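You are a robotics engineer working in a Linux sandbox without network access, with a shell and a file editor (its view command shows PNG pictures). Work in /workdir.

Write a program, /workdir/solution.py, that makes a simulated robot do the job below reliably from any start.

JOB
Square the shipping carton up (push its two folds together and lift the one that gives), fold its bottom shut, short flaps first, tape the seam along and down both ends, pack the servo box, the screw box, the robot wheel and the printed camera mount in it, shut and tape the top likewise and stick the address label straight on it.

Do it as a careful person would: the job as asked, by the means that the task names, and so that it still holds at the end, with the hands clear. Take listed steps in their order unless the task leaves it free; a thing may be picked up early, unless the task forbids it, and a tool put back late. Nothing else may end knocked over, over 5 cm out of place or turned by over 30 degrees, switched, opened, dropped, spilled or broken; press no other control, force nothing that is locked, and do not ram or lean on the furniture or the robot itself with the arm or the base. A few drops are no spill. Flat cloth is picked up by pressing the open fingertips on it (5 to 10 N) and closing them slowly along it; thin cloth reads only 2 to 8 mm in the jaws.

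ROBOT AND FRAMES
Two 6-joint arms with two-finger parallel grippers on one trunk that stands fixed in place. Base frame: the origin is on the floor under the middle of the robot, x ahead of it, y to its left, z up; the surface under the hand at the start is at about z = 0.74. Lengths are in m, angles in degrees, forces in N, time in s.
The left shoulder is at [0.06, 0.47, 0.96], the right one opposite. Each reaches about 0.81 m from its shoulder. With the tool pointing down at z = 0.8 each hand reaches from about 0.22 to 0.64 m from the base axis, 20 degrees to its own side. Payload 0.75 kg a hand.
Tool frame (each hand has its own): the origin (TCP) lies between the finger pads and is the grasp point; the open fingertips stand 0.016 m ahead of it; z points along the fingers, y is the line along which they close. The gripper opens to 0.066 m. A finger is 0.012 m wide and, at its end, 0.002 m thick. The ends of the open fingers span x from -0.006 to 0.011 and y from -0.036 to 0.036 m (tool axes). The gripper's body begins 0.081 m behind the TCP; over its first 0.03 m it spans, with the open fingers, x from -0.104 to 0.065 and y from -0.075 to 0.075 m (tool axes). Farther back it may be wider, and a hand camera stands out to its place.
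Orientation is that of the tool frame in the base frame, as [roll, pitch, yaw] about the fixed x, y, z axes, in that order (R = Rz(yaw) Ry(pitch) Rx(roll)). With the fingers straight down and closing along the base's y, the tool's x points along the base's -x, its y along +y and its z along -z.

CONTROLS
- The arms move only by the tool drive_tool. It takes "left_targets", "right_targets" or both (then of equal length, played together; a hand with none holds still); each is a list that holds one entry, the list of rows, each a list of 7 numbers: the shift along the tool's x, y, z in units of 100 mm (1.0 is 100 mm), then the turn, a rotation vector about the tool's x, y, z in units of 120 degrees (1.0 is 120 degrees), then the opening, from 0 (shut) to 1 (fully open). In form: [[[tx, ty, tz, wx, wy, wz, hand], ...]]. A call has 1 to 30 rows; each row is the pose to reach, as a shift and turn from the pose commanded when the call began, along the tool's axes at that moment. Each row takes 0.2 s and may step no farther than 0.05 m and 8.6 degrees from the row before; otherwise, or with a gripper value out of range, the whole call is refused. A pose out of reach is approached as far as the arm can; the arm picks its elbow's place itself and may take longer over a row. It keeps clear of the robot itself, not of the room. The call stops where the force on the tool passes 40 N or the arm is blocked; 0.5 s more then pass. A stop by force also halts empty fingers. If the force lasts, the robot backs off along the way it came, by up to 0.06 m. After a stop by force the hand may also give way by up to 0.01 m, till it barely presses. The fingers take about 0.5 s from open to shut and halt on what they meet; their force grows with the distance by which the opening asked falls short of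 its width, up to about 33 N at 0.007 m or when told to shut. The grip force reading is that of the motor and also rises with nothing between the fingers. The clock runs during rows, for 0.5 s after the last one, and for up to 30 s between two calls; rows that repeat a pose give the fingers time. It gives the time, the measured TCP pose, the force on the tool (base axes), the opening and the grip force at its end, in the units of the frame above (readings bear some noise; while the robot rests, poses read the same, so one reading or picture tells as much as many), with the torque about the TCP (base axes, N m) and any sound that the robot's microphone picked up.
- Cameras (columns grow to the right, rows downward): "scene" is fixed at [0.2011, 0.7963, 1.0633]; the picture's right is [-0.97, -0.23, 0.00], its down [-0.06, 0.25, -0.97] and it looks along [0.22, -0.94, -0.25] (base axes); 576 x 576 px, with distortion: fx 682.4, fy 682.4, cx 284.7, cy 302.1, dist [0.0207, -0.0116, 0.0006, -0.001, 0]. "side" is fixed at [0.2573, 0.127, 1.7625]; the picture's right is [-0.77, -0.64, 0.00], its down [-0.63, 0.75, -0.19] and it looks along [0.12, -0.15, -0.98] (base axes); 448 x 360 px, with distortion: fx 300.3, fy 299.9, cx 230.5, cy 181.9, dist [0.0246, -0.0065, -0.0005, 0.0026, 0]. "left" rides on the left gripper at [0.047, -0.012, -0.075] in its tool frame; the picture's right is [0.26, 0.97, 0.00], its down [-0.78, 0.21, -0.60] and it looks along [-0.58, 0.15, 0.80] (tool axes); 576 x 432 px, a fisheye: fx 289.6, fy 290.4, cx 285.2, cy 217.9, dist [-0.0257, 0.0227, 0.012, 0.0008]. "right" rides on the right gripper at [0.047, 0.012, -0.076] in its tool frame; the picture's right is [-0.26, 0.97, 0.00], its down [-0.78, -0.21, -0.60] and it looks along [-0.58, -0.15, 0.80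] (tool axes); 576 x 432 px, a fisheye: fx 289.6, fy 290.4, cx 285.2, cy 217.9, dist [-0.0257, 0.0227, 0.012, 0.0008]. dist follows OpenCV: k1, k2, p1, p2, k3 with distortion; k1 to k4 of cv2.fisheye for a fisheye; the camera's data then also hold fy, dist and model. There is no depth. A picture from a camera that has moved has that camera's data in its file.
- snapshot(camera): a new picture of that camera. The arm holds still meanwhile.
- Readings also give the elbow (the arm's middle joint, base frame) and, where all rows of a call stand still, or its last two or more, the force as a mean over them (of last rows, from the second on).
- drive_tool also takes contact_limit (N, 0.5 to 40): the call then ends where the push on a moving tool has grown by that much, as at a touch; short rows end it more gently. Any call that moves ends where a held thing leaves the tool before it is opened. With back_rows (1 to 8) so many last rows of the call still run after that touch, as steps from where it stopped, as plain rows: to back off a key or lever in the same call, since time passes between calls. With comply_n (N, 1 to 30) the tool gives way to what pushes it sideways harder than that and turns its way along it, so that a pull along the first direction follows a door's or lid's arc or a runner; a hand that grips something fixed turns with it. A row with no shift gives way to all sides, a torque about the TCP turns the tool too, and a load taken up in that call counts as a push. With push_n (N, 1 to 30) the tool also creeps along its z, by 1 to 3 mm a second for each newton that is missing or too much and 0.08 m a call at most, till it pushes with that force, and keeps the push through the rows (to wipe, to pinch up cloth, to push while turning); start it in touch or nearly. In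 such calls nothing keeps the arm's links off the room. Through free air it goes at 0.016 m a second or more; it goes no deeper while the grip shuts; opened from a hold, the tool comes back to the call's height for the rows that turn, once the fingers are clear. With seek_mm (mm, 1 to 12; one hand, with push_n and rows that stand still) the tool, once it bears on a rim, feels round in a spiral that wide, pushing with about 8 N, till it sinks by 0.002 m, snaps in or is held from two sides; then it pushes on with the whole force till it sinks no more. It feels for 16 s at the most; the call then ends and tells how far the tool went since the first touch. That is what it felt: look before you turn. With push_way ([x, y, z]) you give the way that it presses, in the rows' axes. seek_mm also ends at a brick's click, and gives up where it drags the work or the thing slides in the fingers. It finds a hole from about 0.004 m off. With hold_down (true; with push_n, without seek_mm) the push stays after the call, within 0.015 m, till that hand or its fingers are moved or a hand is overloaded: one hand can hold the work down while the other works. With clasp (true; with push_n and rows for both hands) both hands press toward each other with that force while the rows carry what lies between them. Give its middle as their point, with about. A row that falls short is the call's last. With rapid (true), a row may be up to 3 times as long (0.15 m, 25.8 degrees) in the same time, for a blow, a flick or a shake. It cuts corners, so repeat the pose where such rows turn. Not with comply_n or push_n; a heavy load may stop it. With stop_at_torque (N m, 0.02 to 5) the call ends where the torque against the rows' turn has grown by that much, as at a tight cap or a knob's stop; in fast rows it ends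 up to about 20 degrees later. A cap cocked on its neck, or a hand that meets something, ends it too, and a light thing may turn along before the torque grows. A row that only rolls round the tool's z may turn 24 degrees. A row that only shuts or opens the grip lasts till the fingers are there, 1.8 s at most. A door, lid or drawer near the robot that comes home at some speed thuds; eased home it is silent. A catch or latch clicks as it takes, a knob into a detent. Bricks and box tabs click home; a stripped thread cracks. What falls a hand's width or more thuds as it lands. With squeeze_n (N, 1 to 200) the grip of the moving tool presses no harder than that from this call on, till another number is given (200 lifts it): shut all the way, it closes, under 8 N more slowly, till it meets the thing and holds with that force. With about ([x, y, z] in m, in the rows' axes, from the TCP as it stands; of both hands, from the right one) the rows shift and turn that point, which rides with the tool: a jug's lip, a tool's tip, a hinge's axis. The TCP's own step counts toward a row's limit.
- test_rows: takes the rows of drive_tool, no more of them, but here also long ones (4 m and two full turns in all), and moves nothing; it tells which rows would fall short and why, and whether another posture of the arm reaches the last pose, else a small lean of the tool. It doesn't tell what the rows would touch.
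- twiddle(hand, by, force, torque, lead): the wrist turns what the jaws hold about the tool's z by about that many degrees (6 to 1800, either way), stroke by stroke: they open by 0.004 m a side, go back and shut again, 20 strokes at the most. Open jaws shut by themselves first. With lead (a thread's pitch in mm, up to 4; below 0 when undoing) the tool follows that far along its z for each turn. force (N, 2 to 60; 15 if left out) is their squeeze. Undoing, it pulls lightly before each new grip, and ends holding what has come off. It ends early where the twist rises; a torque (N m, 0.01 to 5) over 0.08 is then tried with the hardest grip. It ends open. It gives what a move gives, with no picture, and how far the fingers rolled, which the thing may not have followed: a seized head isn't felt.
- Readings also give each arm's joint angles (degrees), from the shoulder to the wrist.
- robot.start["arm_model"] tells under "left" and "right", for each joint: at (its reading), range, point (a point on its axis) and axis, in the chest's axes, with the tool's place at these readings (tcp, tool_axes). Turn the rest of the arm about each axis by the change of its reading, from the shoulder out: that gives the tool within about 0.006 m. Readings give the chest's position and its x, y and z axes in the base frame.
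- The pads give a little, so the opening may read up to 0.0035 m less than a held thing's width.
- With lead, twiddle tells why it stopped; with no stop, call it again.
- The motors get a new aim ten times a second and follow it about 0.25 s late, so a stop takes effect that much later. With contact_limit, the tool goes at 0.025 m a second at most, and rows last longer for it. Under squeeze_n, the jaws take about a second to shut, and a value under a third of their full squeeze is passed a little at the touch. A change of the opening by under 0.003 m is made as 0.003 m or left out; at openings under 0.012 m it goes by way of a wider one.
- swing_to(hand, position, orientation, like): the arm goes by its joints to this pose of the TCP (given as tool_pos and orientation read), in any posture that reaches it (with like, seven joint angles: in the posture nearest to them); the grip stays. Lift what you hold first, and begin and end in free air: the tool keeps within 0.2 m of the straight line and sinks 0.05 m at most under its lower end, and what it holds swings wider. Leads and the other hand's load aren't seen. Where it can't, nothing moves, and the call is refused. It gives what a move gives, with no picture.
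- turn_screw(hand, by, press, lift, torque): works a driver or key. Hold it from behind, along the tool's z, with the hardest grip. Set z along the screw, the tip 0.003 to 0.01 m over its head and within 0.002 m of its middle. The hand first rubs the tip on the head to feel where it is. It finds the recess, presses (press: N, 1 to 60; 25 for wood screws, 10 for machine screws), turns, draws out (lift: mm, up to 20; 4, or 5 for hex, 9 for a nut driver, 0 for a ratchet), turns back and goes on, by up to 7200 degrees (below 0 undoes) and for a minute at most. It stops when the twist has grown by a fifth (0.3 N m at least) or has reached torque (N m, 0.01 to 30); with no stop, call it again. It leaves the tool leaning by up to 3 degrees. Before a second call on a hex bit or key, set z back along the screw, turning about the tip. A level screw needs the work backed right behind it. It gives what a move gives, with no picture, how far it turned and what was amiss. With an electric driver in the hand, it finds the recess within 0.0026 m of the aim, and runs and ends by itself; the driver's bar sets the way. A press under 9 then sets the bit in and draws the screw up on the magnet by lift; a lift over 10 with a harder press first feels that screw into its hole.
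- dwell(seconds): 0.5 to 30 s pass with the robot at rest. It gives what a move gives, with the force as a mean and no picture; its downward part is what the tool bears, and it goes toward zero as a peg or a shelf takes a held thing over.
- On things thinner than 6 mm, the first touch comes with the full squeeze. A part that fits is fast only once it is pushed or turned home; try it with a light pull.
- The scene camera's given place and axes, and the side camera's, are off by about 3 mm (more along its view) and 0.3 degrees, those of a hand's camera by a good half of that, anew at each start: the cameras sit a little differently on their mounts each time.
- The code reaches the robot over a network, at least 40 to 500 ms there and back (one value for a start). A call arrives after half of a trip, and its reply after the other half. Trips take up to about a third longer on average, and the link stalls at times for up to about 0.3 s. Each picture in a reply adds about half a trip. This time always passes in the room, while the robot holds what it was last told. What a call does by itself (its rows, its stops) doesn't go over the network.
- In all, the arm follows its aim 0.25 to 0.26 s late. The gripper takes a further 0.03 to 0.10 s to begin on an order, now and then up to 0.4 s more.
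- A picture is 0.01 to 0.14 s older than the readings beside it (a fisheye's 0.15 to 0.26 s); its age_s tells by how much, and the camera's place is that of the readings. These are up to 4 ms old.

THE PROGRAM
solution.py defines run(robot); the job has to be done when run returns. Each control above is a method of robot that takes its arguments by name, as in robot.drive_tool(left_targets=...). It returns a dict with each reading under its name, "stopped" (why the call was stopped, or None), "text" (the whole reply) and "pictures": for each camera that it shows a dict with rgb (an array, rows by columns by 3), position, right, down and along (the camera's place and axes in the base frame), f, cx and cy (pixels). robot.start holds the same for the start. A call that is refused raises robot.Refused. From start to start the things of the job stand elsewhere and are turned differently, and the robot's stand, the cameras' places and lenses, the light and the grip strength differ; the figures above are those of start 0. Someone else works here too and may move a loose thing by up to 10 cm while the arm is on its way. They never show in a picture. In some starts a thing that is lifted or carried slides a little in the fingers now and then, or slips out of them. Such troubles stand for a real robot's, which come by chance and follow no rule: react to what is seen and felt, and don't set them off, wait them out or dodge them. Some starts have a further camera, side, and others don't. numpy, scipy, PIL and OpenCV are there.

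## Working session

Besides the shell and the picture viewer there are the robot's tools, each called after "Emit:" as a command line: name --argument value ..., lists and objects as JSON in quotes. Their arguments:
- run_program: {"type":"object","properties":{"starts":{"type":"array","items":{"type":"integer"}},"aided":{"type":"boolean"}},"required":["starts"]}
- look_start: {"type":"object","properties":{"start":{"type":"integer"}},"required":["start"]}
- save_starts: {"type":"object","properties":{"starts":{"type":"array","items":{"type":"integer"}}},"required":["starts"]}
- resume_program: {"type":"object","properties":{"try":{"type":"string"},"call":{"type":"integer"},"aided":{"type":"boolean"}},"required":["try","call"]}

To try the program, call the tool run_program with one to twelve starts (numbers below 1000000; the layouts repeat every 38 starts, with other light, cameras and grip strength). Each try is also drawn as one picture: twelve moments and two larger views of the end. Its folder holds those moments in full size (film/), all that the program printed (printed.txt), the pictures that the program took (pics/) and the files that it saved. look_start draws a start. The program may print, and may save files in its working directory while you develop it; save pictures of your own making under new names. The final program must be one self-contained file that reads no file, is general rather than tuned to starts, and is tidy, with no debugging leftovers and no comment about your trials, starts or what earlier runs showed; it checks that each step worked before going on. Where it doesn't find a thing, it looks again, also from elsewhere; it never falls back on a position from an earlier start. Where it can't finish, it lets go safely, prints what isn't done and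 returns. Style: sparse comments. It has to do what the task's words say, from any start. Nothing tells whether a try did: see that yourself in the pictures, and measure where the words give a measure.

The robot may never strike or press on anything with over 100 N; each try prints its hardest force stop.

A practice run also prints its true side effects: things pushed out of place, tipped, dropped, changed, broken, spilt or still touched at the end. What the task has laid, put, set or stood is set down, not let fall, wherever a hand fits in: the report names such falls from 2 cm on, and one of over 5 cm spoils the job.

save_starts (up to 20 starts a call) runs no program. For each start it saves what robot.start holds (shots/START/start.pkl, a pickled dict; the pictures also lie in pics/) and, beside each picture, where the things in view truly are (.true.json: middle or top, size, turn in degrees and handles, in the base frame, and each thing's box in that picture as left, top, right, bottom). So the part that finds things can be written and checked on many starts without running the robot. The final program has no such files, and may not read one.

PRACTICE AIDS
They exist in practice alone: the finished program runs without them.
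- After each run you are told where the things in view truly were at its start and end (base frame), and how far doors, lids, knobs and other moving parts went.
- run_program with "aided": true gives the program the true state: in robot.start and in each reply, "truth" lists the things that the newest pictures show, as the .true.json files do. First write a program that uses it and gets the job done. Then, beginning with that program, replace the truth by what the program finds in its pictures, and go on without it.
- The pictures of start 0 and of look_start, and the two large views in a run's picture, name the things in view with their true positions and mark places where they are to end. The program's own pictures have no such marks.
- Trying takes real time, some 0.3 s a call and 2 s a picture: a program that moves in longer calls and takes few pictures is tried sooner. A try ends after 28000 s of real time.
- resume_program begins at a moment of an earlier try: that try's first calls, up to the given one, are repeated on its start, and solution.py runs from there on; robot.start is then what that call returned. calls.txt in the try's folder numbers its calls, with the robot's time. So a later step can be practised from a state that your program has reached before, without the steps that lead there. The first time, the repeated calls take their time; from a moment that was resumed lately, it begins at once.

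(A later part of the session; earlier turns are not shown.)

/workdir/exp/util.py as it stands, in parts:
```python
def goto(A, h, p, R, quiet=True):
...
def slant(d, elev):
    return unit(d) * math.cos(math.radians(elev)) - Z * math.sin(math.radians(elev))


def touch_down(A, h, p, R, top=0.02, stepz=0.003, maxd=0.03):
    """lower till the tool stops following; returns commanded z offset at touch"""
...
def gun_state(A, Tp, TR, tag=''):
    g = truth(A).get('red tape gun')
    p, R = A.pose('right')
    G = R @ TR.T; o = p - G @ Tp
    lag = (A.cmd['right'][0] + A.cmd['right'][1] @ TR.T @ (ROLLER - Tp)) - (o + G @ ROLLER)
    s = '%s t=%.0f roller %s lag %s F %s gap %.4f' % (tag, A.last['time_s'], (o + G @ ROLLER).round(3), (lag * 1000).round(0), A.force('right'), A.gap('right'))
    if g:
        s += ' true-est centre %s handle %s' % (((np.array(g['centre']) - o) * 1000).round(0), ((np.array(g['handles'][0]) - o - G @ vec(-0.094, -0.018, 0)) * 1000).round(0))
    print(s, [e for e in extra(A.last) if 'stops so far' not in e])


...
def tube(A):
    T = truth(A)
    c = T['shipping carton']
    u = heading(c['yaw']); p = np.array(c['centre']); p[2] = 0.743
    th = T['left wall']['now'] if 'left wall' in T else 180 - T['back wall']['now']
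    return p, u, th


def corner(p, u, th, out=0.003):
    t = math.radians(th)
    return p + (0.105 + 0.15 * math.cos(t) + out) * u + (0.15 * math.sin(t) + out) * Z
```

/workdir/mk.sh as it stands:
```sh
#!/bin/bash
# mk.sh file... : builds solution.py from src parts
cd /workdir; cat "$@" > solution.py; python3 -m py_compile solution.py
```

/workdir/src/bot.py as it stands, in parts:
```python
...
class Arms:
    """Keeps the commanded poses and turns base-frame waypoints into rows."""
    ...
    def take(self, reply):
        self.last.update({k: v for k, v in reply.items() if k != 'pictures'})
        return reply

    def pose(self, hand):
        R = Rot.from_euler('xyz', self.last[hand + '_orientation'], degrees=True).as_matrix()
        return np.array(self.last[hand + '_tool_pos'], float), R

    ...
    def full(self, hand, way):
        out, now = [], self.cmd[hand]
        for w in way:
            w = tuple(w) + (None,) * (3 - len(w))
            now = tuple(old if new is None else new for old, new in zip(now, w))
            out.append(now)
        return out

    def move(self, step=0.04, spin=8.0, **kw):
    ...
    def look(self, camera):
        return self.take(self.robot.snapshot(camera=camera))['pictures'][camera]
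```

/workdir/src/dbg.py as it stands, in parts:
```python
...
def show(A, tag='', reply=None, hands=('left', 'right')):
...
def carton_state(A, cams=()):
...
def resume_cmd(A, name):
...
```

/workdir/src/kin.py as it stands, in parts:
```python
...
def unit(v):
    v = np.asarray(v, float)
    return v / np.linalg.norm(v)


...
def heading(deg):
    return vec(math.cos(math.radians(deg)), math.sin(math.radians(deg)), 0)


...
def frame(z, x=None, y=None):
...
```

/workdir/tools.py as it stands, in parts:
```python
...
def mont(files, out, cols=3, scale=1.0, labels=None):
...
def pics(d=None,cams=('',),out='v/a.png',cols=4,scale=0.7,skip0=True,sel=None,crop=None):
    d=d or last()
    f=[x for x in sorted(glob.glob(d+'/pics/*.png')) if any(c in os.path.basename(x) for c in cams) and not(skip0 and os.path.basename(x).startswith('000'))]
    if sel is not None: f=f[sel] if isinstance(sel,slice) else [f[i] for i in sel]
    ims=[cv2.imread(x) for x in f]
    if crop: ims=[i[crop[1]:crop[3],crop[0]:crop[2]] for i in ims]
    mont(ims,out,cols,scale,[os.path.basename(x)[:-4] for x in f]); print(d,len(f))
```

```bash
cd /workdir
cat > exp/e9.py <<'EOF'


def run(robot):
    A = Arms(robot)
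    resume_cmd(A, '017_start1')
    RR = A.cmd['right'][1]
    A.look('scene'); A.look('side')
    p, u, th = tube(A); w = np.cross(Z, u)
    rel = RR.T @ (A.pose('right')[0] - corner(p, u, th)); print('rel', rel)
    def at(t, d, el):
        C = corner(p, u, t); R = frame(slant(-u, el), x=-w)
        return (C + R @ rel - d * unit(C - p) + 0.002 * Z, R)
    r = A.move(right=[at(85, 0.012, 110)], step=0.01, spin=5); show(A, 'lean', r, ['right']); carton_state(A)
    r = A.move(left=[(A.cmd['left'][0] - 0.07 * u + 0.05 * Z,), (A.cmd['left'][0] - 0.12 * u + 0.15 * Z,)], step=0.02); carton_state(A)
    for t in (100, 115, 128):
        r = A.move(right=[at(t - 7, 0.012, 110), at(t, 0.012, 110)], step=0.01); show(A, 'th %d' % t, r, ['right'])
        carton_state(A)
    A.look('scene')
    A.take(robot.dwell(seconds=5)); carton_state(A)
    for t in (115, 100, 85, 70):
        r = A.move(right=[at(t + 7, 0.005, 110), at(t, 0.0, 110)], step=0.01); print(t, end=''); carton_state(A)
    r = A.move(right=[at(70, -0.05, 100)], step=0.02); carton_state(A)
    A.look('scene')
EOF
./mk.sh src/kin.py src/bot.py src/cam.py src/dbg.py exp/util.py exp/e9.py
```

```text
(no output)
```

Emit:
resume_program --try "017_start1" --call 47 --aided true

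```text
start 1: the program ran to its end; ended at 67 s after 15 calls; force stops 0; side effects: none; picture: runs/020_start1/film.png
truly, at the start (base frame, m): shipping carton middle [0.392, -0.043, 0.742], turned -77.0 degrees; servo box middle [0.318, 0.176, 0.754], turned -115.0 degrees; shipping carton inside top [0.349, -0.053, 0.818], turned -77.0 degrees; screw box middle [0.414, 0.184, 0.756], turned -37.0 degrees; robot wheel middle [0.418, 0.288, 0.751], turned 68.0 degrees; printed camera mount middle [0.33, 0.297, 0.757], turned 37.0 degrees; address label middle [0.592, 0.253, 0.815], turned -87.0 degrees; shipping carton left bottom flap middle [0.303, -0.032, 0.748], turned to 0.0 degrees (shut 90.0, open 0.0); shipping carton front bottom flap middle [0.305, -0.062, 0.742], turned to 0.0 degrees (shut 90.0, open 0.0); shipping carton left wall middle [0.385, -0.013, 0.748], turned to 2.0 degrees (shut 90.0, open 0.0); shipping carton back bottom flap middle [0.339, -0.208, 0.751], turned to 0.0 degrees (shut 90.0, open 0.0); shipping carton back wall middle [0.425, -0.189, 0.751], turned to 178.0 degrees (shut 90.0, open 0.0); shipping carton right bottom flap middle [0.349, -0.237, 0.744], turned to -0.0 degrees (shut 90.0, open 0.0); shipping carton left top flap middle [0.468, 0.005, 0.748], turned to 0.0 degrees (shut 90.0, open 0.0); shipping carton front top flap middle [0.479, -0.023, 0.742], turned to 0.0 degrees (shut 90.0, open 0.0); shipping carton back top flap middle [0.512, -0.169, 0.751], turned to 0.0 degrees (shut 90.0, open 0.0)
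truly, at the end (base frame, m): shipping carton middle [0.403, -0.008, 0.742], turned -77.0 degrees; servo box middle [0.318, 0.176, 0.754], turned -115.0 degrees; shipping carton inside top [0.36, -0.019, 0.818], turned -77.0 degrees; screw box middle [0.414, 0.184, 0.756], turned -37.0 degrees; robot wheel middle [0.418, 0.288, 0.751], turned 68.0 degrees; printed camera mount middle [0.33, 0.297, 0.757], turned 37.0 degrees; address label middle [0.592, 0.253, 0.815], turned -87.0 degrees; shipping carton back wall middle [0.432, -0.129, 0.83], turned to 145.5 degrees (shut 90.0, open 0.0); shipping carton right wall middle [0.442, -0.172, 0.785], turned to 34.5 degrees (shut 90.0, open 0.0); shipping carton back bottom flap middle [0.346, -0.149, 0.83], turned to 0.0 degrees (shut 90.0, open 0.0); shipping carton right bottom flap middle [0.36, -0.191, 0.784], turned to -0.0 degrees (shut 90.0, open 0.0); shipping carton left wall middle [0.393, 0.035, 0.788], turned to 34.5 degrees (shut 90.0, open 0.0); shipping carton back top flap middle [0.518, -0.108, 0.83], turned to 0.0 degrees (shut 90.0, open 0.0); shipping carton right top flap middle [0.525, -0.152, 0.784], turned to -0.0 degrees (shut 90.0, open 0.0); shipping carton left top flap middle [0.476, 0.054, 0.788], turned to 0.0 degrees (shut 90.0, open 0.0); shipping carton left bottom flap middle [0.311, 0.015, 0.788], turned to 0.0 degrees (shut 90.0, open 0.0)
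truly, parts that move: shipping carton left bottom flap turns from 90 (shut) to 0 (open) degrees: 0 at the start, 0 to 0 on the way, 0 at the end; shipping carton front bottom flap turns from 90 (shut) to 0 (open) degrees: 0 at the start, 0 to 0 on the way, 0 at the end; shipping carton left wall turns from 90 (shut) to 0 (open) degrees: 2 at the start, 2 to 85.9 on the way, 34.5 at the end; shipping carton back bottom flap turns from 90 (shut) to 0 (open) degrees: 0 at the start, 0 to 0 on the way, 0 at the end; shipping carton back wall turns from 90 (shut) to 0 (open) degrees: 178 at the start, 94.1 to 178 on the way, 145.5 at the end; shipping carton right bottom flap turns from 90 (shut) to 0 (open) degrees: -0 at the start, -0 to -0 on the way, -0 at the end; shipping carton left top flap turns from 90 (shut) to 0 (open) degrees: 0 at the start, 0 to 0 on the way, 0 at the end; shipping carton front top flap turns from 90 (shut) to 0 (open) degrees: 0 at the start, 0 to 0.1 on the way, 0.1 at the end
rel [ 0.0057 -0.0078 -0.0047]
[lean] t=45.5
   r p=[ 0.4372 -0.1778  0.8975] lag=[-3.9  5.9 -2.4] dR=1.4 F=[-8.1 -8.7  3.2] gap=0.0000 q=[ 44.6  36.3  69.5 -16.5  86.6  36.4]
   stops so far: 1, the hardest at 40 N
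    carton [0.417, -0.054, 0.743] yaw -77.0 tilt 1 bbf=0 btf=0 bw=94 lbf=0 ltf=0 lw=86 rbf=-0 rtf=-0 rw=86
    carton [0.403, -0.008, 0.742] yaw -77.0 tilt 0 bbf=0 btf=0 bw=146 lbf=0 ltf=0 lw=34 rbf=-0 rtf=-0 rw=34
[th 100] t=50.0
   r p=[ 0.4287 -0.1385  0.8915] lag=[-3.2  3.2  0.8] dR=1.3 F=[-8.  -9.5 -0.8] gap=0.0000 q=[ 48.4  41.8  60.9 -16.1  90.6  38.8]
   stops so far: 1, the hardest at 40 N
    carton [0.403, -0.008, 0.742] yaw -77.0 tilt 0 bbf=0 btf=0 bw=146 lbf=0 ltf=0 lw=34 rbf=-0 rtf=-0 rw=34
[th 115] t=51.7
   r p=[ 0.4226 -0.1038  0.8781] lag=[-4.4  3.   1.5] dR=1.3 F=[ -8.5 -11.8  -1.3] gap=0.0000 q=[ 51.2  48.4  51.1 -15.5  94.4  40.7]
   stops so far: 1, the hardest at 40 N
    carton [0.403, -0.008, 0.742] yaw -77.0 tilt 0 bbf=0 btf=0 bw=146 lbf=0 ltf=0 lw=34 rbf=-0 rtf=-0 rw=34
[th 128] t=53.1
   r p=[ 0.4173 -0.0777  0.8599] lag=[-4.7  3.1  1.5] dR=1.4 F=[ -9.  -13.4   0.4] gap=0.0000 q=[ 53.3  54.9  42.3 -15.1  97.3  42. ]
   stops so far: 1, the hardest at 40 N
    carton [0.403, -0.008, 0.742] yaw -77.0 tilt 0 bbf=0 btf=0 bw=146 lbf=0 ltf=0 lw=34 rbf=-0 rtf=-0 rw=34
    carton [0.403, -0.008, 0.742] yaw -77.0 tilt 0 bbf=0 btf=0 bw=146 lbf=0 ltf=0 lw=34 rbf=-0 rtf=-0 rw=34
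115    carton [0.403, -0.008, 0.742] yaw -77.0 tilt 0 bbf=0 btf=0 bw=146 fbf=0 lbf=0 lw=34 rbf=-0 rtf=-0 rw=34
100    carton [0.403, -0.008, 0.742] yaw -77.0 tilt 0 bbf=0 btf=0 bw=146 lbf=0 ltf=0 lw=34 rbf=-0 rtf=-0 rw=34
85    carton [0.403, -0.008, 0.742] yaw -77.0 tilt 0 bbf=0 btf=0 bw=146 lbf=0 ltf=0 lw=34 rbf=-0 rtf=-0 rw=34
70    carton [0.403, -0.008, 0.742] yaw -77.0 tilt 0 bbf=0 btf=0 bw=146 lbf=0 ltf=0 lw=34 rbf=-0 rtf=-0 rw=34
    carton [0.403, -0.008, 0.742] yaw -77.0 tilt 0 bbf=0 btf=0 bw=146 lbf=0 ltf=0 lw=34 rbf=-0 rtf=-0 rw=34
```

```bash
cd /workdir; python3 -c "
from tools import *
pics(cams=('scene',),cols=3,scale=1.0,sel=slice(-3,None))
"
```

```text
/workdir/runs/020_start1 3
```

View /workdir/v/a.png

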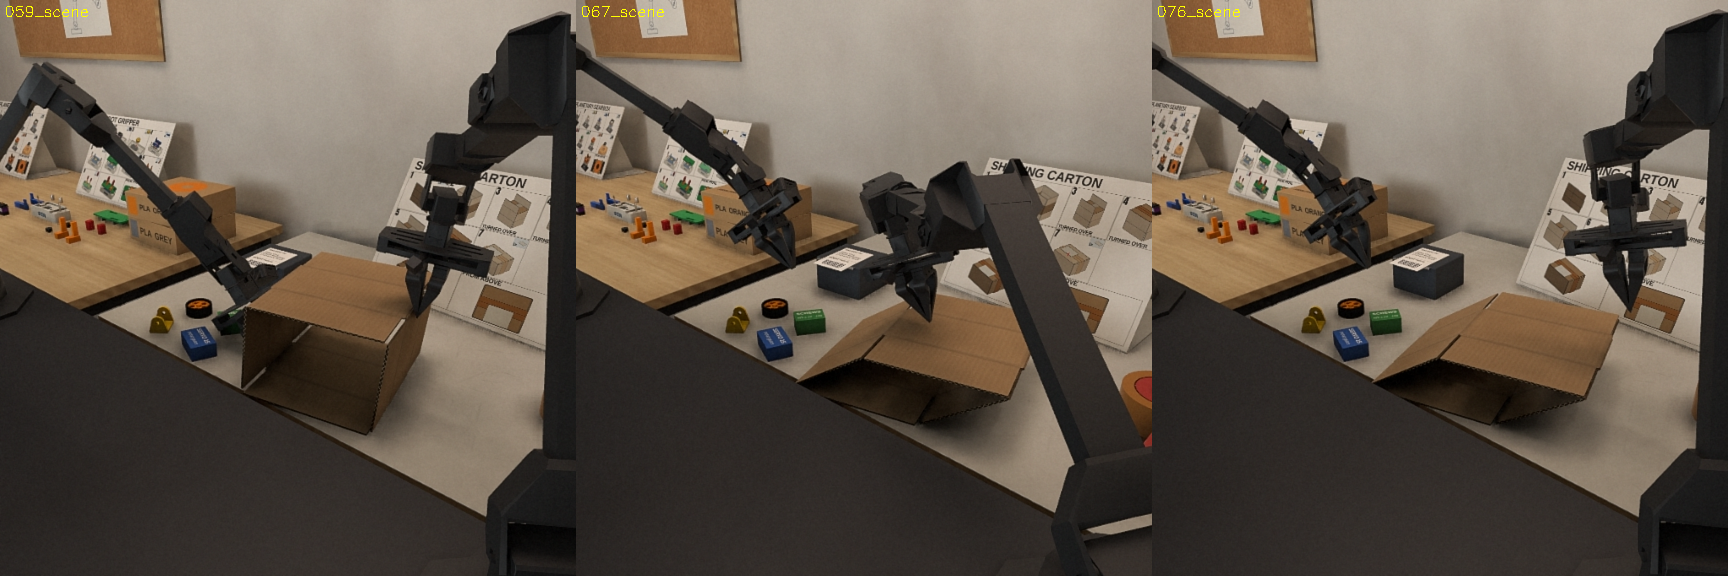

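```bash
cd /workdir; tail -2 runs/018_start1/calls.txt; cat > exp/e9.py <<'EOF'


def run(robot):
    A = Arms(robot)
    resume_cmd(A, '018_start1')
    A.look('side')
    p, u, th = tube(A); w = np.cross(Z, u)
    g = 0.04
    def at(t, load, el, back=0.0):
        R = frame(slant(-u, el), x=-w)
        s = np.interp(t, (50, 90, 130), (0.045, 0.033, 0.022))
        up = R[:, 1] * np.sign(R[2, 1])
        tip = corner(p, u, t) - s * u
        radial = -(math.cos(math.radians(t)) * u + math.sin(math.radians(t)) * Z) if t < 90 else -Z
        return (tip - up * g / 2 - R[:, 2] * (0.016 + back) + load * radial, R, g / 0.066)
    A.move(right=[at(th, 0, 55, 0.05)], left=[(A.pose('left')[0] + 0.004 * u + 0.001 * Z,)])
    A.move(right=[at(th, 0, 55)], step=0.01); carton_state(A); A.look('scene')
    for t, load in ((50, 0.008), (65, 0.012), (80, 0.02)):
        r = A.move(right=[at(t - 7, load, 55), at(t, load, 55)], step=0.01); show(A, 'th %d' % t, r)
        carton_state(A)
    A.look('scene')
    r = A.move(left=[(A.cmd['left'][0] - 0.05 * u + 0.05 * Z,), (A.cmd['left'][0] - 0.12 * u + 0.15 * Z,)], step=0.02); carton_state(A)
    for t, load, el in ((95, 0.02, 58), (110, 0.015, 62), (125, 0.008, 66)):
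        r = A.move(right=[at(t - 7, load, el), at(t, load, el)], step=0.01); show(A, 'th %d' % t, r, ['right'])
        carton_state(A)
    A.look('scene')
    A.take(robot.dwell(seconds=8)); carton_state(A)
    for t in (110, 95, 80):
        r = A.move(right=[at(t + 7, 0.0, 62), at(t, -0.003, 62)], step=0.01); print(t, end=''); carton_state(A)
    r = A.move(right=[at(80, 0, 62, 0.06)], step=0.02); carton_state(A)
    A.look('scene')
EOF
./mk.sh src/kin.py src/bot.py src/cam.py src/dbg.py exp/util.py exp/e9.py
```

```text
58 114.4 s dwell
59 114.5 s snapshot
```

Emit:
resume_program --try "018_start1" --call 57 --aided true

```text
start 1: the program ran to its end; ended at 134 s after 19 calls; force stops 0; side effects: none; picture: runs/021_start1/film.png
truly, at the start (base frame, m): shipping carton middle [0.392, -0.043, 0.742], turned -77.0 degrees; servo box middle [0.318, 0.176, 0.754], turned -115.0 degrees; shipping carton inside top [0.349, -0.053, 0.818], turned -77.0 degrees; screw box middle [0.414, 0.184, 0.756], turned -37.0 degrees; robot wheel middle [0.418, 0.288, 0.751], turned 68.0 degrees; printed camera mount middle [0.33, 0.297, 0.757], turned 37.0 degrees; address label middle [0.592, 0.253, 0.815], turned -87.0 degrees; shipping carton left bottom flap middle [0.303, -0.032, 0.748], turned to 0.0 degrees (shut 90.0, open 0.0); shipping carton front bottom flap middle [0.305, -0.062, 0.742], turned to 0.0 degrees (shut 90.0, open 0.0); shipping carton left wall middle [0.385, -0.013, 0.748], turned to 2.0 degrees (shut 90.0, open 0.0); shipping carton back bottom flap middle [0.339, -0.208, 0.751], turned to 0.0 degrees (shut 90.0, open 0.0); shipping carton back wall middle [0.425, -0.189, 0.751], turned to 178.0 degrees (shut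 90.0, open 0.0); shipping carton right bottom flap middle [0.349, -0.237, 0.744], turned to -0.0 degrees (shut 90.0, open 0.0); shipping carton left top flap middle [0.468, 0.005, 0.748], turned to 0.0 degrees (shut 90.0, open 0.0); shipping carton front top flap middle [0.479, -0.023, 0.742], turned to 0.0 degrees (shut 90.0, open 0.0); shipping carton back top flap middle [0.512, -0.169, 0.751], turned to 0.0 degrees (shut 90.0, open 0.0)
truly, at the end (base frame, m): shipping carton middle [0.393, 0.042, 0.758], turned -74.0 degrees; servo box middle [0.318, 0.176, 0.754], turned -115.0 degrees; shipping carton inside top [0.354, 0.018, 0.834], turned -74.0 degrees; screw box middle [0.414, 0.184, 0.756], turned -37.0 degrees; robot wheel middle [0.418, 0.288, 0.751], turned 68.0 degrees; printed camera mount middle [0.33, 0.297, 0.757], turned 37.0 degrees; address label middle [0.592, 0.253, 0.815], turned -87.0 degrees; shipping carton left wall middle [0.384, 0.072, 0.798], turned to 24.2 degrees (shut 90.0, open 0.0); shipping carton left top flap middle [0.466, 0.095, 0.798], turned to 0.2 degrees (shut 90.0, open 0.0); shipping carton back wall middle [0.433, -0.098, 0.801], turned to 155.8 degrees (shut 90.0, open 0.0); shipping carton left bottom flap middle [0.303, 0.049, 0.799], turned to -0.5 degrees (shut 90.0, open 0.0); shipping carton back bottom flap middle [0.348, -0.123, 0.801], turned to 0.1 degrees (shut 90.0, open 0.0); shipping carton right wall middle [0.442, -0.129, 0.761], turned to 24.2 degrees (shut 90.0, open 0.0); shipping carton right bottom flap middle [0.36, -0.152, 0.762], turned to 0.7 degrees (shut 90.0, open 0.0); shipping carton back top flap middle [0.519, -0.074, 0.801], turned to 0.0 degrees (shut 90.0, open 0.0); shipping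 carton front top flap middle [0.478, 0.066, 0.759], turned to 0.5 degrees (shut 90.0, open 0.0)
truly, parts that move: shipping carton left bottom flap turns from 90 (shut) to 0 (open) degrees: 0 at the start, -0.5 to 0 on the way, -0.5 at the end; shipping carton front bottom flap turns from 90 (shut) to 0 (open) degrees: 0 at the start, 0 to 1.1 on the way, 1.1 at the end; shipping carton left wall turns from 90 (shut) to 0 (open) degrees: 2 at the start, 2 to 86.3 on the way, 24.2 at the end; shipping carton back bottom flap turns from 90 (shut) to 0 (open) degrees: 0 at the start, 0 to 0.1 on the way, 0.1 at the end; shipping carton back wall turns from 90 (shut) to 0 (open) degrees: 178 at the start, 93.7 to 178 on the way, 155.8 at the end; shipping carton right bottom flap turns from 90 (shut) to 0 (open) degrees: -0 at the start, -0 to 0.7 on the way, 0.7 at the end; shipping carton left top flap turns from 90 (shut) to 0 (open) degrees: 0 at the start, 0 to 0.2 on the way, 0.2 at the end; shipping carton front top flap turns from 90 (shut) to 0 (open) degrees: 0 at the start, 0 to 0.5 on the way, 0.5 at the end
 far: 1, the hardest at 40 N
    carton [0.415, -0.054, 0.742] yaw -78.0 tilt 0 bbf=0 btf=0 bw=141 lbf=0 ltf=0 lw=39 rbf=-0 rtf=-0 rw=39
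[th 65] t=110.2
   l p=[0.3887 0.0602 0.7511] lag=[-2.9 -7.5  1.6] dR=1.3 F=[-2.7  6.6  4.9] gap=0.0000 q=[ 44.6  40.3 100.8  63.7  19.9   1.1]
   r p=[ 0.4608 -0.23    0.8724] lag=[-16.3  25.9   0.3] dR=3.9 F=[ -1.9 -10.1   6.4] gap=0.0415 q=[ 17.2  26.2  97.2  40.9  58.2 -13.8]
   stops so far: 1, the hardest at 40 N
    carton [0.418, -0.052, 0.742] yaw -77.0 tilt 0 bbf=0 btf=0 bw=129 lbf=0 ltf=0 lw=51 rbf=-0 rtf=-0 rw=51
[th 80] t=112.1
   l p=[0.3891 0.061  0.7508] lag=[-3.3 -8.3  1.9] dR=1.2 F=[-2.5  6.4  5.2] gap=0.0000 q=[ 44.5  40.3 100.9  63.6  20.    0.8]
   r p=[ 0.463  -0.2044  0.8886] lag=[-25.   30.9 -12.9] dR=4.1 F=[ -5.6 -15.7  16.5] gap=0.0439 q=[ 20.2  25.5  95.   41.   57.4 -10.9]
   stops so far: 1, the hardest at 40 N
    carton [0.422, -0.05, 0.742] yaw -75.0 tilt 0 bbf=0 btf=0 bw=118 lbf=0 ltf=0 lw=62 rbf=-0 rtf=-0 rw=62
    carton [0.393, 0.042, 0.758] yaw -74.0 tilt 9 bbf=0 btf=0 bw=156 lbf=-0 ltf=0 lw=24 rbf=1 rtf=0 rw=24
[th 95] t=116.6
   r p=[ 0.4329 -0.1457  0.8789] lag=[-1.4  2.9 -0.5] dR=1.5 F=[-6.9 -5.5  0.6] gap=0.0401 q=[29.3 27.8 91.8 37.1 56.4 -1.4]
   stops so far: 1, the hardest at 40 N
    carton [0.393, 0.042, 0.758] yaw -74.0 tilt 9 bbf=0 btf=0 bw=156 lbf=-0 ltf=0 lw=24 rbf=1 rtf=0 rw=24
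[th 110] t=118.0
   r p=[ 0.4263 -0.1132  0.8754] lag=[-2.   4.   1.3] dR=1.4 F=[-6.8 -6.1  1. ] gap=0.0401 q=[34.7 30.1 87.  31.  55.9  7.8]
   stops so far: 1, the hardest at 40 N
    carton [0.393, 0.042, 0.758] yaw -74.0 tilt 9 bbf=0 btf=0 bw=156 lbf=-0 ltf=0 lw=24 rbf=1 rtf=0 rw=24
[th 125] t=119.5
   r p=[ 0.4202 -0.083   0.866 ] lag=[-2.3  4.1  1.4] dR=1.5 F=[-6.6 -6.3  0.8] gap=0.0401 q=[39.4 33.9 81.  25.  56.8 16.2]
   stops so far: 1, the hardest at 40 N
    carton [0.393, 0.042, 0.758] yaw -74.0 tilt 9 bbf=0 btf=0 bw=156 lbf=-0 ltf=0 lw=24 rbf=1 rtf=0 rw=24
    carton [0.393, 0.042, 0.758] yaw -74.0 tilt 9 bbf=0 btf=0 bw=156 fbf=1 lbf=-0 ltf=0 lw=24 rbf=1 rw=24
110    carton [0.393, 0.042, 0.758] yaw -74.0 tilt 9 bbf=0 btf=0 bw=156 fbf=1 lbf=-0 ltf=0 lw=24 rbf=1 rw=24
95    carton [0.393, 0.042, 0.758] yaw -74.0 tilt 9 bbf=0 btf=0 bw=156 ftf=0 lbf=-0 ltf=0 lw=24 rbf=1 rw=24
80    carton [0.393, 0.042, 0.758] yaw -74.0 tilt 9 bbf=0 btf=0 bw=156 ftf=0 lbf=-0 ltf=0 lw=24 rbf=1 rw=24
    carton [0.393, 0.042, 0.758] yaw -74.0 tilt 9 bbf=0 btf=0 bw=156 ftf=0 lbf=-0 ltf=0 lw=24 rbf=1 rw=24
```

```bash
cd /workdir; cat $(ls -d runs/* | tail -1)/printed.txt | cut -c1-130 | grep -v "stops so" | head -14; python3 -c "
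from tools import *
pics(cams=('scene',),cols=4,scale=1.2,sel=slice(-4,None),crop=(150,130,550,480))
"
```

```text
    carton [0.413, -0.056, 0.742] yaw -78.0 tilt 0 bbf=0 btf=0 bw=143 lbf=0 ltf=0 lw=37 rbf=-0 rtf=-0 rw=37
[th 50] t=108.7
   l p=[0.3871 0.0583 0.7517] lag=[-1.3 -5.6  1. ] dR=1.4 F=[-2.5  6.3  3.5] gap=0.0000 q=[ 44.9  40.3 100.8  63.8  19.9   1.2]
   r p=[ 0.4597 -0.2544  0.85  ] lag=[-9.3 22.5  6.4] dR=4.0 F=[ 0.6 -8.4  0.4] gap=0.0408 q=[ 14.1  27.9  99.4  41.6  57.7 -18.4]
    carton [0.415, -0.054, 0.742] yaw -78.0 tilt 0 bbf=0 btf=0 bw=141 lbf=0 ltf=0 lw=39 rbf=-0 rtf=-0 rw=39
[th 65] t=110.2
   l p=[0.3887 0.0602 0.7511] lag=[-2.9 -7.5  1.6] dR=1.3 F=[-2.7  6.6  4.9] gap=0.0000 q=[ 44.6  40.3 100.8  63.7  19.9   1.1]
   r p=[ 0.4608 -0.23    0.8724] lag=[-16.3  25.9   0.3] dR=3.9 F=[ -1.9 -10.1   6.4] gap=0.0415 q=[ 17.2  26.2  97.2  40.9  58.2 
    carton [0.418, -0.052, 0.742] yaw -77.0 tilt 0 bbf=0 btf=0 bw=129 lbf=0 ltf=0 lw=51 rbf=-0 rtf=-0 rw=51
[th 80] t=112.1
   l p=[0.3891 0.061  0.7508] lag=[-3.3 -8.3  1.9] dR=1.2 F=[-2.5  6.4  5.2] gap=0.0000 q=[ 44.5  40.3 100.9  63.6  20.    0.8]
   r p=[ 0.463  -0.2044  0.8886] lag=[-25.   30.9 -12.9] dR=4.1 F=[ -5.6 -15.7  16.5] gap=0.0439 q=[ 20.2  25.5  95.   41.   57.4 
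    carton [0.422, -0.05, 0.742] yaw -75.0 tilt 0 bbf=0 btf=0 bw=118 lbf=0 ltf=0 lw=62 rbf=-0 rtf=-0 rw=62
    carton [0.393, 0.042, 0.758] yaw -74.0 tilt 9 bbf=0 btf=0 bw=156 lbf=-0 ltf=0 lw=24 rbf=1 rtf=0 rw=24
/workdir/runs/021_start1 4
```

View /workdir/v/a.png

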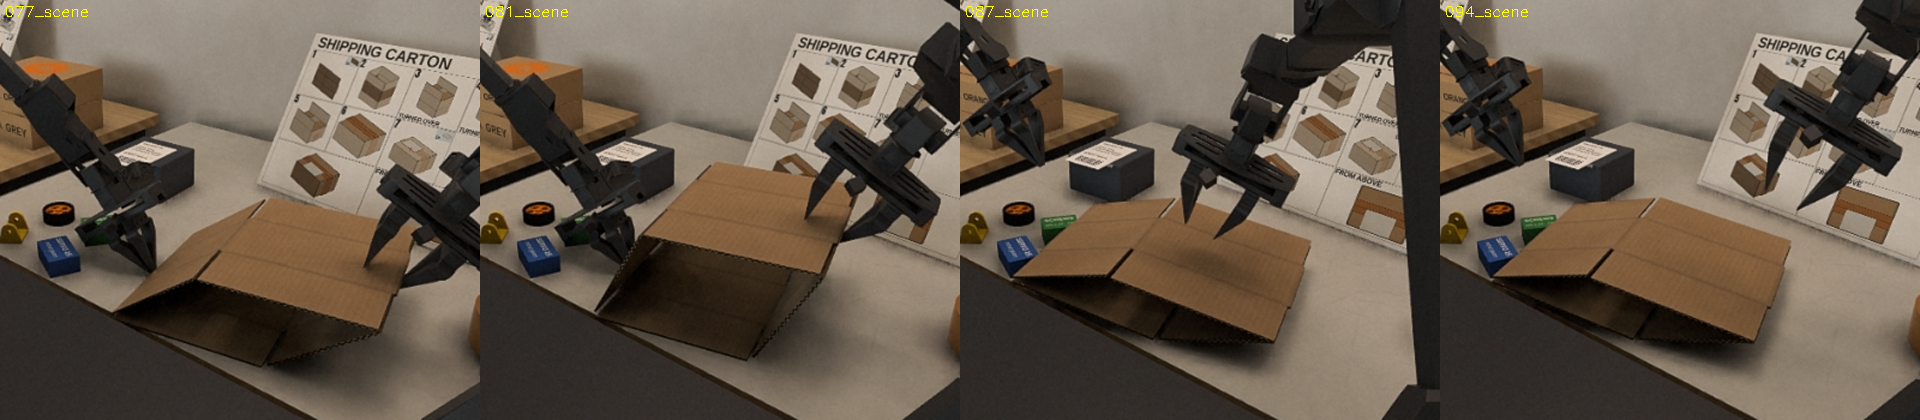

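```bash
cd /workdir; cat > exp/e10.py <<'EOF'


def run(robot):
    A = Arms(robot)
    p, u, th = tube(A); w = np.cross(Z, u)
    g = 0.038
    A.move(left=[(None, None, 0)], right=[(None, None, g / 0.066)])
    RL = frame(slant(u, 55), x=-w)
    tipL = p - 0.120 * u - 0.003 * Z
    pL = tipL - RL[:, 2] * 0.016
    def fork(tip, el):
        R = frame(slant(-u, el), x=-w)
        up = R[:, 1] * np.sign(R[2, 1])
        return tip + up * g / 2 - R[:, 2] * 0.016, R
    pR, RR = fork(p + 0.275 * u - 0.003 * Z, 60)
    goto(A, 'left', pL + 0.04 * Z, RL); goto(A, 'right', pR + 0.04 * Z, RR)
    zl = touch_down(A, 'left', pL, RL, 0.01); zr = touch_down(A, 'right', pR, RR, 0.01)
    print('touch', zl - pL[2], zr - pR[2])
    pL[2] = zl + 0.002; pR[2] = zr + 0.002
    r = A.move(left=[(pL + 0.03 * u,)], right=[(pR - 0.04 * u,)], step=0.005); show(A, 'in', r); carton_state(A)
    r = A.move(right=[(pR - 0.055 * u,)], step=0.005); show(A, 'in', r); carton_state(A)
    A.look('scene'); A.look('side')
    p, u2, th = tube(A)
    rel = A.pose('right')[0] - corner(p, u, th); print('rel', rel @ u, rel[2])
    def at(t, over, down=0.0):
        return (corner(p, u, t) + rel - over * u - down * Z, RR)
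    for t, over, down in ((8, 0.035, -0.008), (16, 0.03, -0.008), (30, 0.022, -0.006), (50, 0.015, -0.002), (68, 0.012, 0.003), (82, 0.012, 0.004)):
        r = A.move(right=[at(t - 4, over, down), at(t, over, down)], step=0.01); show(A, 'th %d' % t, r, ['right'])
        carton_state(A)
    r = A.move(right=[at(84, 0.018, 0.02)], step=0.005); show(A, 'load', r); carton_state(A); A.look('scene')
    r = A.move(left=[(A.cmd['left'][0] - 0.03 * u + 0.0 * Z,), (A.cmd['left'][0] - 0.06 * u + 0.05 * Z,), (A.cmd['left'][0] - 0.12 * u + 0.15 * Z,)], step=0.02); carton_state(A)
    for t, over, down in ((100, 0.012, 0.02), (115, 0.005, 0.016), (130, 0.0, 0.012)):
        r = A.move(right=[at(t - 7, over, down), at(t, over, down)], step=0.01); show(A, 'th %d' % t, r, ['right'])
        carton_state(A)
    A.look('scene')
    A.take(robot.dwell(seconds=8)); carton_state(A)
    for t in (110, 95, 80):
        r = A.move(right=[at(t + 7, -0.003, 0.002), at(t, -0.003, -0.003)], step=0.01); print(t, end=''); carton_state(A)
    r = A.move(right=[at(80, -0.03, -0.05)], step=0.02); carton_state(A)
    A.look('scene')
EOF
./mk.sh src/kin.py src/bot.py src/cam.py src/dbg.py exp/util.py exp/e10.py
```

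```text
(no output)
```

Emit:
run_program --starts '[1]' --aided true

```text
start 1: the program ran to its end; ended at 54 s after 36 calls; force stops 1, the hardest at 45 N; side effects: order right is still touched; picture: runs/022_start1/film.png
truly, at the start (base frame, m): shipping carton middle [0.392, -0.043, 0.742], turned -77.0 degrees; servo box middle [0.318, 0.176, 0.754], turned -115.0 degrees; shipping carton inside top [0.349, -0.053, 0.818], turned -77.0 degrees; screw box middle [0.414, 0.184, 0.756], turned -37.0 degrees; robot wheel middle [0.418, 0.288, 0.751], turned 68.0 degrees; printed camera mount middle [0.33, 0.297, 0.757], turned 37.0 degrees; address label middle [0.592, 0.253, 0.815], turned -87.0 degrees; shipping carton left bottom flap middle [0.303, -0.032, 0.748], turned to 0.0 degrees (shut 90.0, open 0.0); shipping carton front bottom flap middle [0.305, -0.062, 0.742], turned to 0.0 degrees (shut 90.0, open 0.0); shipping carton left wall middle [0.385, -0.013, 0.748], turned to 2.0 degrees (shut 90.0, open 0.0); shipping carton back bottom flap middle [0.339, -0.208, 0.751], turned to 0.0 degrees (shut 90.0, open 0.0); shipping carton back wall middle [0.425, -0.189, 0.751], turned to 178.0 degrees (shut 90.0, open 0.0); shipping carton right bottom flap middle [0.349, -0.237, 0.744], turned to -0.0 degrees (shut 90.0, open 0.0); shipping carton left top flap middle [0.468, 0.005, 0.748], turned to 0.0 degrees (shut 90.0, open 0.0); shipping carton front top flap middle [0.479, -0.023, 0.742], turned to 0.0 degrees (shut 90.0, open 0.0); shipping carton back top flap middle [0.512, -0.169, 0.751], turned to 0.0 degrees (shut 90.0, open 0.0)
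truly, at the end (base frame, m): shipping carton middle [0.36, -0.011, 0.802], turned -71.0 degrees; servo box middle [0.304, 0.268, 0.754], turned -118.0 degrees; shipping carton inside top [0.304, 0.017, 0.865], turned -71.0 degrees; screw box middle [0.382, 0.278, 0.756], turned -8.0 degrees; robot wheel middle [0.425, 0.317, 0.751], turned 57.0 degrees; printed camera mount middle [0.338, 0.32, 0.757], turned 42.0 degrees; address label middle [0.592, 0.253, 0.815], turned -87.0 degrees; shipping carton right wall middle [0.408, -0.148, 0.908], turned to 2.0 degrees (shut 90.0, open 0.0); shipping carton back wall middle [0.399, -0.121, 0.896], turned to 178.0 degrees (shut 90.0, open 0.0); shipping carton right bottom flap middle [0.328, -0.176, 0.908], turned to -0.0 degrees (shut 90.0, open 0.0); shipping carton right top flap middle [0.488, -0.121, 0.908], turned to -0.0 degrees (shut 90.0, open 0.0); shipping carton back bottom flap middle [0.315, -0.151, 0.896], turned to 0.0 degrees (shut 90.0, open 0.0); shipping carton back top flap middle [0.483, -0.092, 0.896], turned to 0.0 degrees (shut 90.0, open 0.0); shipping carton left top flap middle [0.431, 0.044, 0.79], turned to 0.1 degrees (shut 90.0, open 0.0); shipping carton left wall middle [0.351, 0.016, 0.79], turned to 2.0 degrees (shut 90.0, open 0.0); shipping carton front top flap middle [0.444, 0.018, 0.802], turned to 0.0 degrees (shut 90.0, open 0.0)
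truly, parts that move: shipping carton left bottom flap turns from 90 (shut) to 0 (open) degrees: 0 at the start, 0 to 0 on the way, 0 at the end; shipping carton front bottom flap turns from 90 (shut) to 0 (open) degrees: 0 at the start, 0 to 0 on the way, -0 at the end; shipping carton left wall turns from 90 (shut) to 0 (open) degrees: 2 at the start, 2 to 2 on the way, 2 at the end; shipping carton back bottom flap turns from 90 (shut) to 0 (open) degrees: 0 at the start, 0 to 0 on the way, 0 at the end; shipping carton back wall turns from 90 (shut) to 0 (open) degrees: 178 at the start, 178 to 178 on the way, 178 at the end; shipping carton right bottom flap turns from 90 (shut) to 0 (open) degrees: -0 at the start, -0 to -0 on the way, -0 at the end; shipping carton left top flap turns from 90 (shut) to 0 (open) degrees: 0 at the start, 0 to 0.1 on the way, 0.1 at the end; shipping carton front top flap turns from 90 (shut) to 0 (open) degrees: 0 at the start, 0 to 0 on the way, 0 at the end
5
   r p=[ 0.4419 -0.2019  0.8941] lag=[-21.2  36.8   5.3] dR=3.2 F=[  4.6 -13.    4.1] gap=0.0396 q=[23.5 22.6 96.3 33.4 58.1 -3.9]
   stops so far: 1, the hardest at 45 N
    carton [0.391, -0.014, 0.788] yaw -74.0 tilt 26 bbf=0 btf=0 bw=178 fbf=0 ftf=0 lbf=0 ltf=0 lw=2 rbf=-0
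[th 82] t=28.7
   r p=[ 0.4432 -0.1697  0.9145] lag=[-30.4  39.   -6.6] dR=4.2 F=[ -0.1 -19.   11.8] gap=0.0408 q=[27.3 22.5 92.3 32.5 58.   1.5]
   stops so far: 1, the hardest at 45 N
    carton [0.392, -0.008, 0.798] yaw -73.0 tilt 33 bbf=0 btf=0 bw=178 fbf=0 ftf=0 lbf=0 ltf=0 lw=2 rbf=-0
[load] t=30.1
   l p=[0.3636 0.0865 0.7509] lag=[-1.1 -5.6  1. ] dR=0.2 F=[-1.4  3.8  2.6] gap=0.0000 q=[ 44.3  36.4 110.5  80.9  18.6 -17.7]
   r p=[ 0.4481 -0.1673  0.9091] lag=[-37.8  47.5 -16.6] dR=4.8 F=[ -1.8 -25.5  20.6] gap=0.0435 q=[27.5 23.3 92.2 32.6 56.4  0.1]
   stops so far: 1, the hardest at 45 N
    carton [0.394, -0.008, 0.797] yaw -72.0 tilt 32 bbf=0 btf=0 bw=178 fbf=0 ftf=0 lbf=0 ltf=0 lw=2 rbf=-0
    carton [0.368, 0.036, 0.795] yaw -73.0 tilt 31 bbf=0 btf=0 bw=178 ftf=0 lbf=0 ltf=0 lw=2 rbf=-0 rw=2
[th 100] t=34.6
   r p=[ 0.411  -0.0922  0.9022] lag=[ -8.8   7.2 -11.1] dR=2.1 F=[-4.3 -8.6  7.9] gap=0.0428 q=[36.9 26.9 88.2 34.2 54.8  7.5]
   stops so far: 1, the hardest at 45 N
    carton [0.358, 0.069, 0.795] yaw -72.0 tilt 31 bbf=0 btf=0 bw=178 ftf=0 lbf=0 ltf=0 lw=2 rbf=-0 rw=2
[th 115] t=36.0
   r p=[ 0.4052 -0.0615  0.8973] lag=[ -9.8   6.1 -14. ] dR=2.5 F=[-2.4 -8.5  9.7] gap=0.0436 q=[40.2 29.7 84.6 33.9 53.5 10.8]
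   stops so far: 1, the hardest at 45 N
    carton [0.352, 0.103, 0.793] yaw -73.0 tilt 29 bbf=0 btf=0 bw=178 ftf=0 lbf=0 ltf=0 lw=2 rbf=-0 rw=2
[th 130] t=38.0
   r p=[ 0.4009 -0.0327  0.8855] lag=[-11.8   4.6 -19.2] dR=3.5 F=[ -2.5 -10.   14. ] gap=0.0456 q=[42.9 33.3 81.1 34.3 51.6 13.6]
   stops so far: 1, the hardest at 45 N
    carton [0.349, 0.137, 0.789] yaw -73.0 tilt 27 bbf=0 btf=0 bw=178 ftf=0 lbf=0 ltf=0 lw=2 rbf=-0 rw=2
    carton [0.349, 0.139, 0.788] yaw -73.0 tilt 27 bbf=0 btf=0 bw=178 ftf=0 lbf=0 ltf=0 lw=2 rbf=-0 rw=2
110    carton [0.34, 0.094, 0.795] yaw -71.0 tilt 31 bbf=0 btf=0 bw=178 ftf=0 lbf=0 ltf=0 lw=2 rbf=-0 rw=2
95    carton [0.349, 0.051, 0.798] yaw -71.0 tilt 32 bbf=0 btf=0 bw=178 ftf=0 lbf=0 ltf=0 lw=2 rbf=-0 rw=2
80    carton [0.358, 0.014, 0.797] yaw -71.0 tilt 32 bbf=0 btf=0 bw=178 fbf=0 ftf=0 ltf=0 lw=2 rbf=-0 rw=2
    carton [0.36, -0.011, 0.802] yaw -71.0 tilt 35 bbf=0 btf=0 bw=178 fbf=-0 ftf=0 ltf=0 lw=2 rbf=-0 rw=2
```

```bash
cd /workdir; cat $(ls -d runs/* | tail -1)/printed.txt | sed 's/ q=.*//; s/ bbf.*lw=/ lw=/' | grep -v "stops so" | head -28; python3 -c "
from tools import *
pics(cams=('scene',),cols=4,scale=1.2,sel=slice(-4,None),crop=(150,130,550,480))
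"
```

```text
touch -0.0021064327086238732 0.004143593539449042
[in] t=15.1
   l p=[0.3625 0.0809 0.7519] lag=[0. 0. 0.] dR=0.0 F=[ 2.3 -2.2 -1. ] gap=0.0000
   r p=[ 0.4498 -0.3028  0.7681] lag=[0. 0. 0.] dR=0.0 F=[ 2.   0.4 -1.1] gap=0.0380
    carton [0.392, -0.043, 0.742] yaw -77.0 tilt 0 lw=2 rbf=-0
[in] t=18.0
   l p=[0.3622 0.0821 0.7515] lag=[ 0.3 -1.2  0.4] dR=0.1 F=[ 2.3 -1.7  0.8] gap=0.0000
   r p=[ 0.4445 -0.2681  0.7686] lag=[-4.9 19.   0.9] dR=1.7 F=[-4.3 -8.2  5.5] gap=0.0385
    carton [0.389, -0.029, 0.742] yaw -77.0 tilt 0 lw=2 rbf=-0
rel -0.012451958046630117 0.01736507549462485
[th 8] t=19.8
   r p=[ 0.4456 -0.2636  0.7786] lag=[-9.3 30.9 13.6] dR=3.4 F=[  2.  -10.2  -6.7] gap=0.0395
    carton [0.39, -0.026, 0.745] yaw -77.0 tilt 2 lw=2 rbf=-0
[th 16] t=21.2
   r p=[ 0.4455 -0.2615  0.8016] lag=[-9.  28.2 11.1] dR=3.0 F=[ 2.1 -9.4 -6.4] gap=0.0393
    carton [0.39, -0.026, 0.751] yaw -77.0 tilt 5 lw=2 rbf=-0
[th 30] t=22.8
   r p=[ 0.4441 -0.2564  0.833 ] lag=[-9.  29.2 11.4] dR=3.1 F=[ 2.6 -9.7 -4.2] gap=0.0393
    carton [0.39, -0.024, 0.76] yaw -77.0 tilt 10 lw=2 rbf=-0
[th 50] t=24.7
   r p=[ 0.4371 -0.223   0.8711] lag=[-8.  21.6  9.2] dR=2.7 F=[ 2.3 -6.5 -3.5] gap=0.0390
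    carton [0.389, -0.019, 0.779] yaw -76.0 tilt 21 lw=2 rbf=-0
[th 68] t=26.5
   r p=[ 0.4419 -0.2019  0.8941] lag=[-21.2  36.8   5.3] dR=3.2 F=[  4.6 -13.    4.1] gap=0.0396
    carton [0.391, -0.014, 0.788] yaw -74.0 tilt 26 lw=2 rbf=-0
[th 82] t=28.7
   r p=[ 0.4432 -0.1697  0.9145] lag=[-30.4  39.   -6.6] dR=4.2 F=[ -0.1 -19.   11.8] gap=0.0408
    carton [0.392, -0.008, 0.798] yaw -73.0 tilt 33 lw=2 rbf=-0
/workdir/runs/022_start1 4
```

View /workdir/v/a.png

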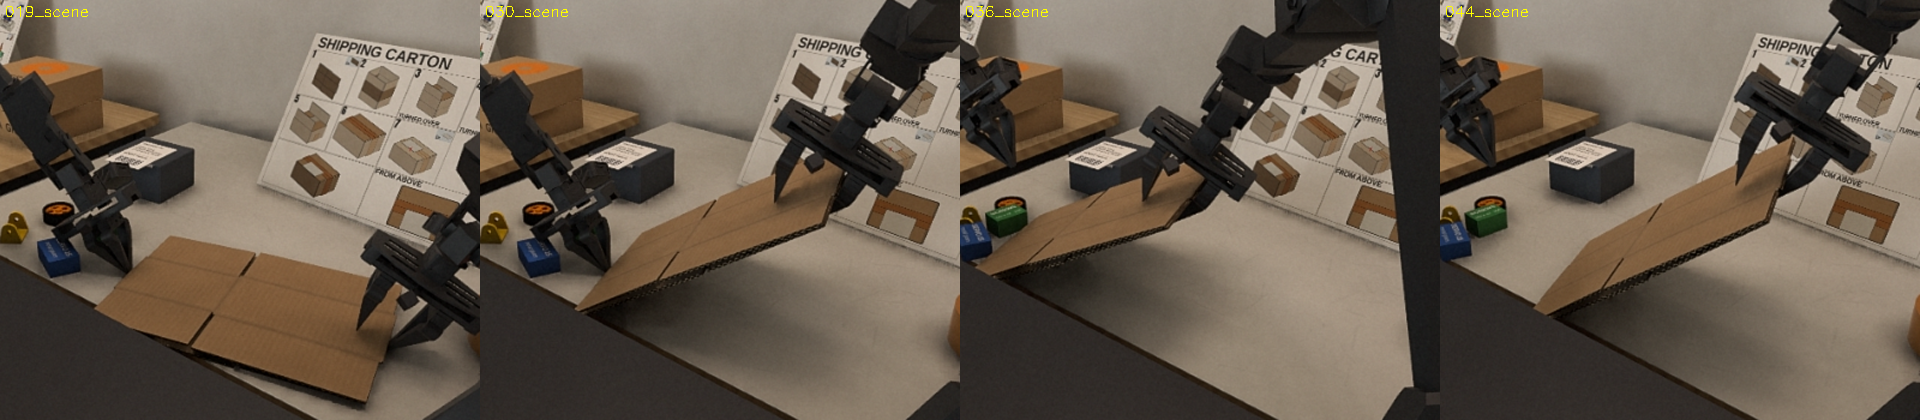

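```bash
cd /workdir
cat > lay.py <<'EOF'
from tools import *
def things(s):
    T={}
    for f in glob.glob('shots/%d/pics/*.true.json'%s):
        for t in json.load(open(f))['things']: T[t['name'].replace('shipping carton ','')]=t
    return T
def carton(T):
    if 'shipping carton' in T: return np.array(T['shipping carton']['centre']),T['shipping carton']['yaw']
    t=T['inside']; u=heading(t['yaw']); return np.array(t['top'])+0.044*np.cross(Z,u),t['yaw']
if __name__=='__main__':
    ims=[]
    for s in range(38):
        T=things(s); c,yaw=carton(T); u=heading(yaw); w=np.cross(Z,u)
        im=np.full((230,400,3),255,np.uint8)
        P=lambda p:(int(160-p[1]*300),int(250-p[0]*300))
        def box(c,yaw,l,b,col):
            a=heading(yaw); n=heading(yaw+90)
            cv2.polylines(im,[np.array([P(c+i*l/2*a+j*b/2*n) for i,j in((1,1),(1,-1),(-1,-1),(-1,1))])],True,col,1,cv2.LINE_AA)
        box(c+0.075*u,yaw,0.36,0.25,(40,90,150))
        for n,col in(('servo box',(255,0,0)),('screw box',(0,150,0)),('robot wheel',(0,0,0)),('printed camera mount',(0,190,220)),('address label',(200,0,200)),('label feeder',(90,90,90)),('red tape gun',(0,0,255)),('leaflet',(150,150,0))):
            if n in T: t=T[n]; box(np.array(t['centre']),t['yaw'],t['size'][0],t['size'][1],col)
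        if 'red tape gun' in T: cv2.circle(im,P(T['red tape gun']['handles'][0]),4,(0,0,255),-1)
        for y in(-.47,0,.47): cv2.circle(im,P((0.17,y)),2,(0,0,0),-1)
        cv2.rectangle(im,(0,0),(399,229),(0,0,0)); cv2.putText(im,str(s),(5,20),0,0.6,(0,0,0),1)
        ims.append(im)
        g=T.get('red tape gun')
        if g: print(s,g['centre'][:2],g['yaw'],end=' | ')
    mont(ims,'v/a.png',5)
EOF
python3 lay.py
```

```text
37 [0.429, -0.371] 10.0 | 
```

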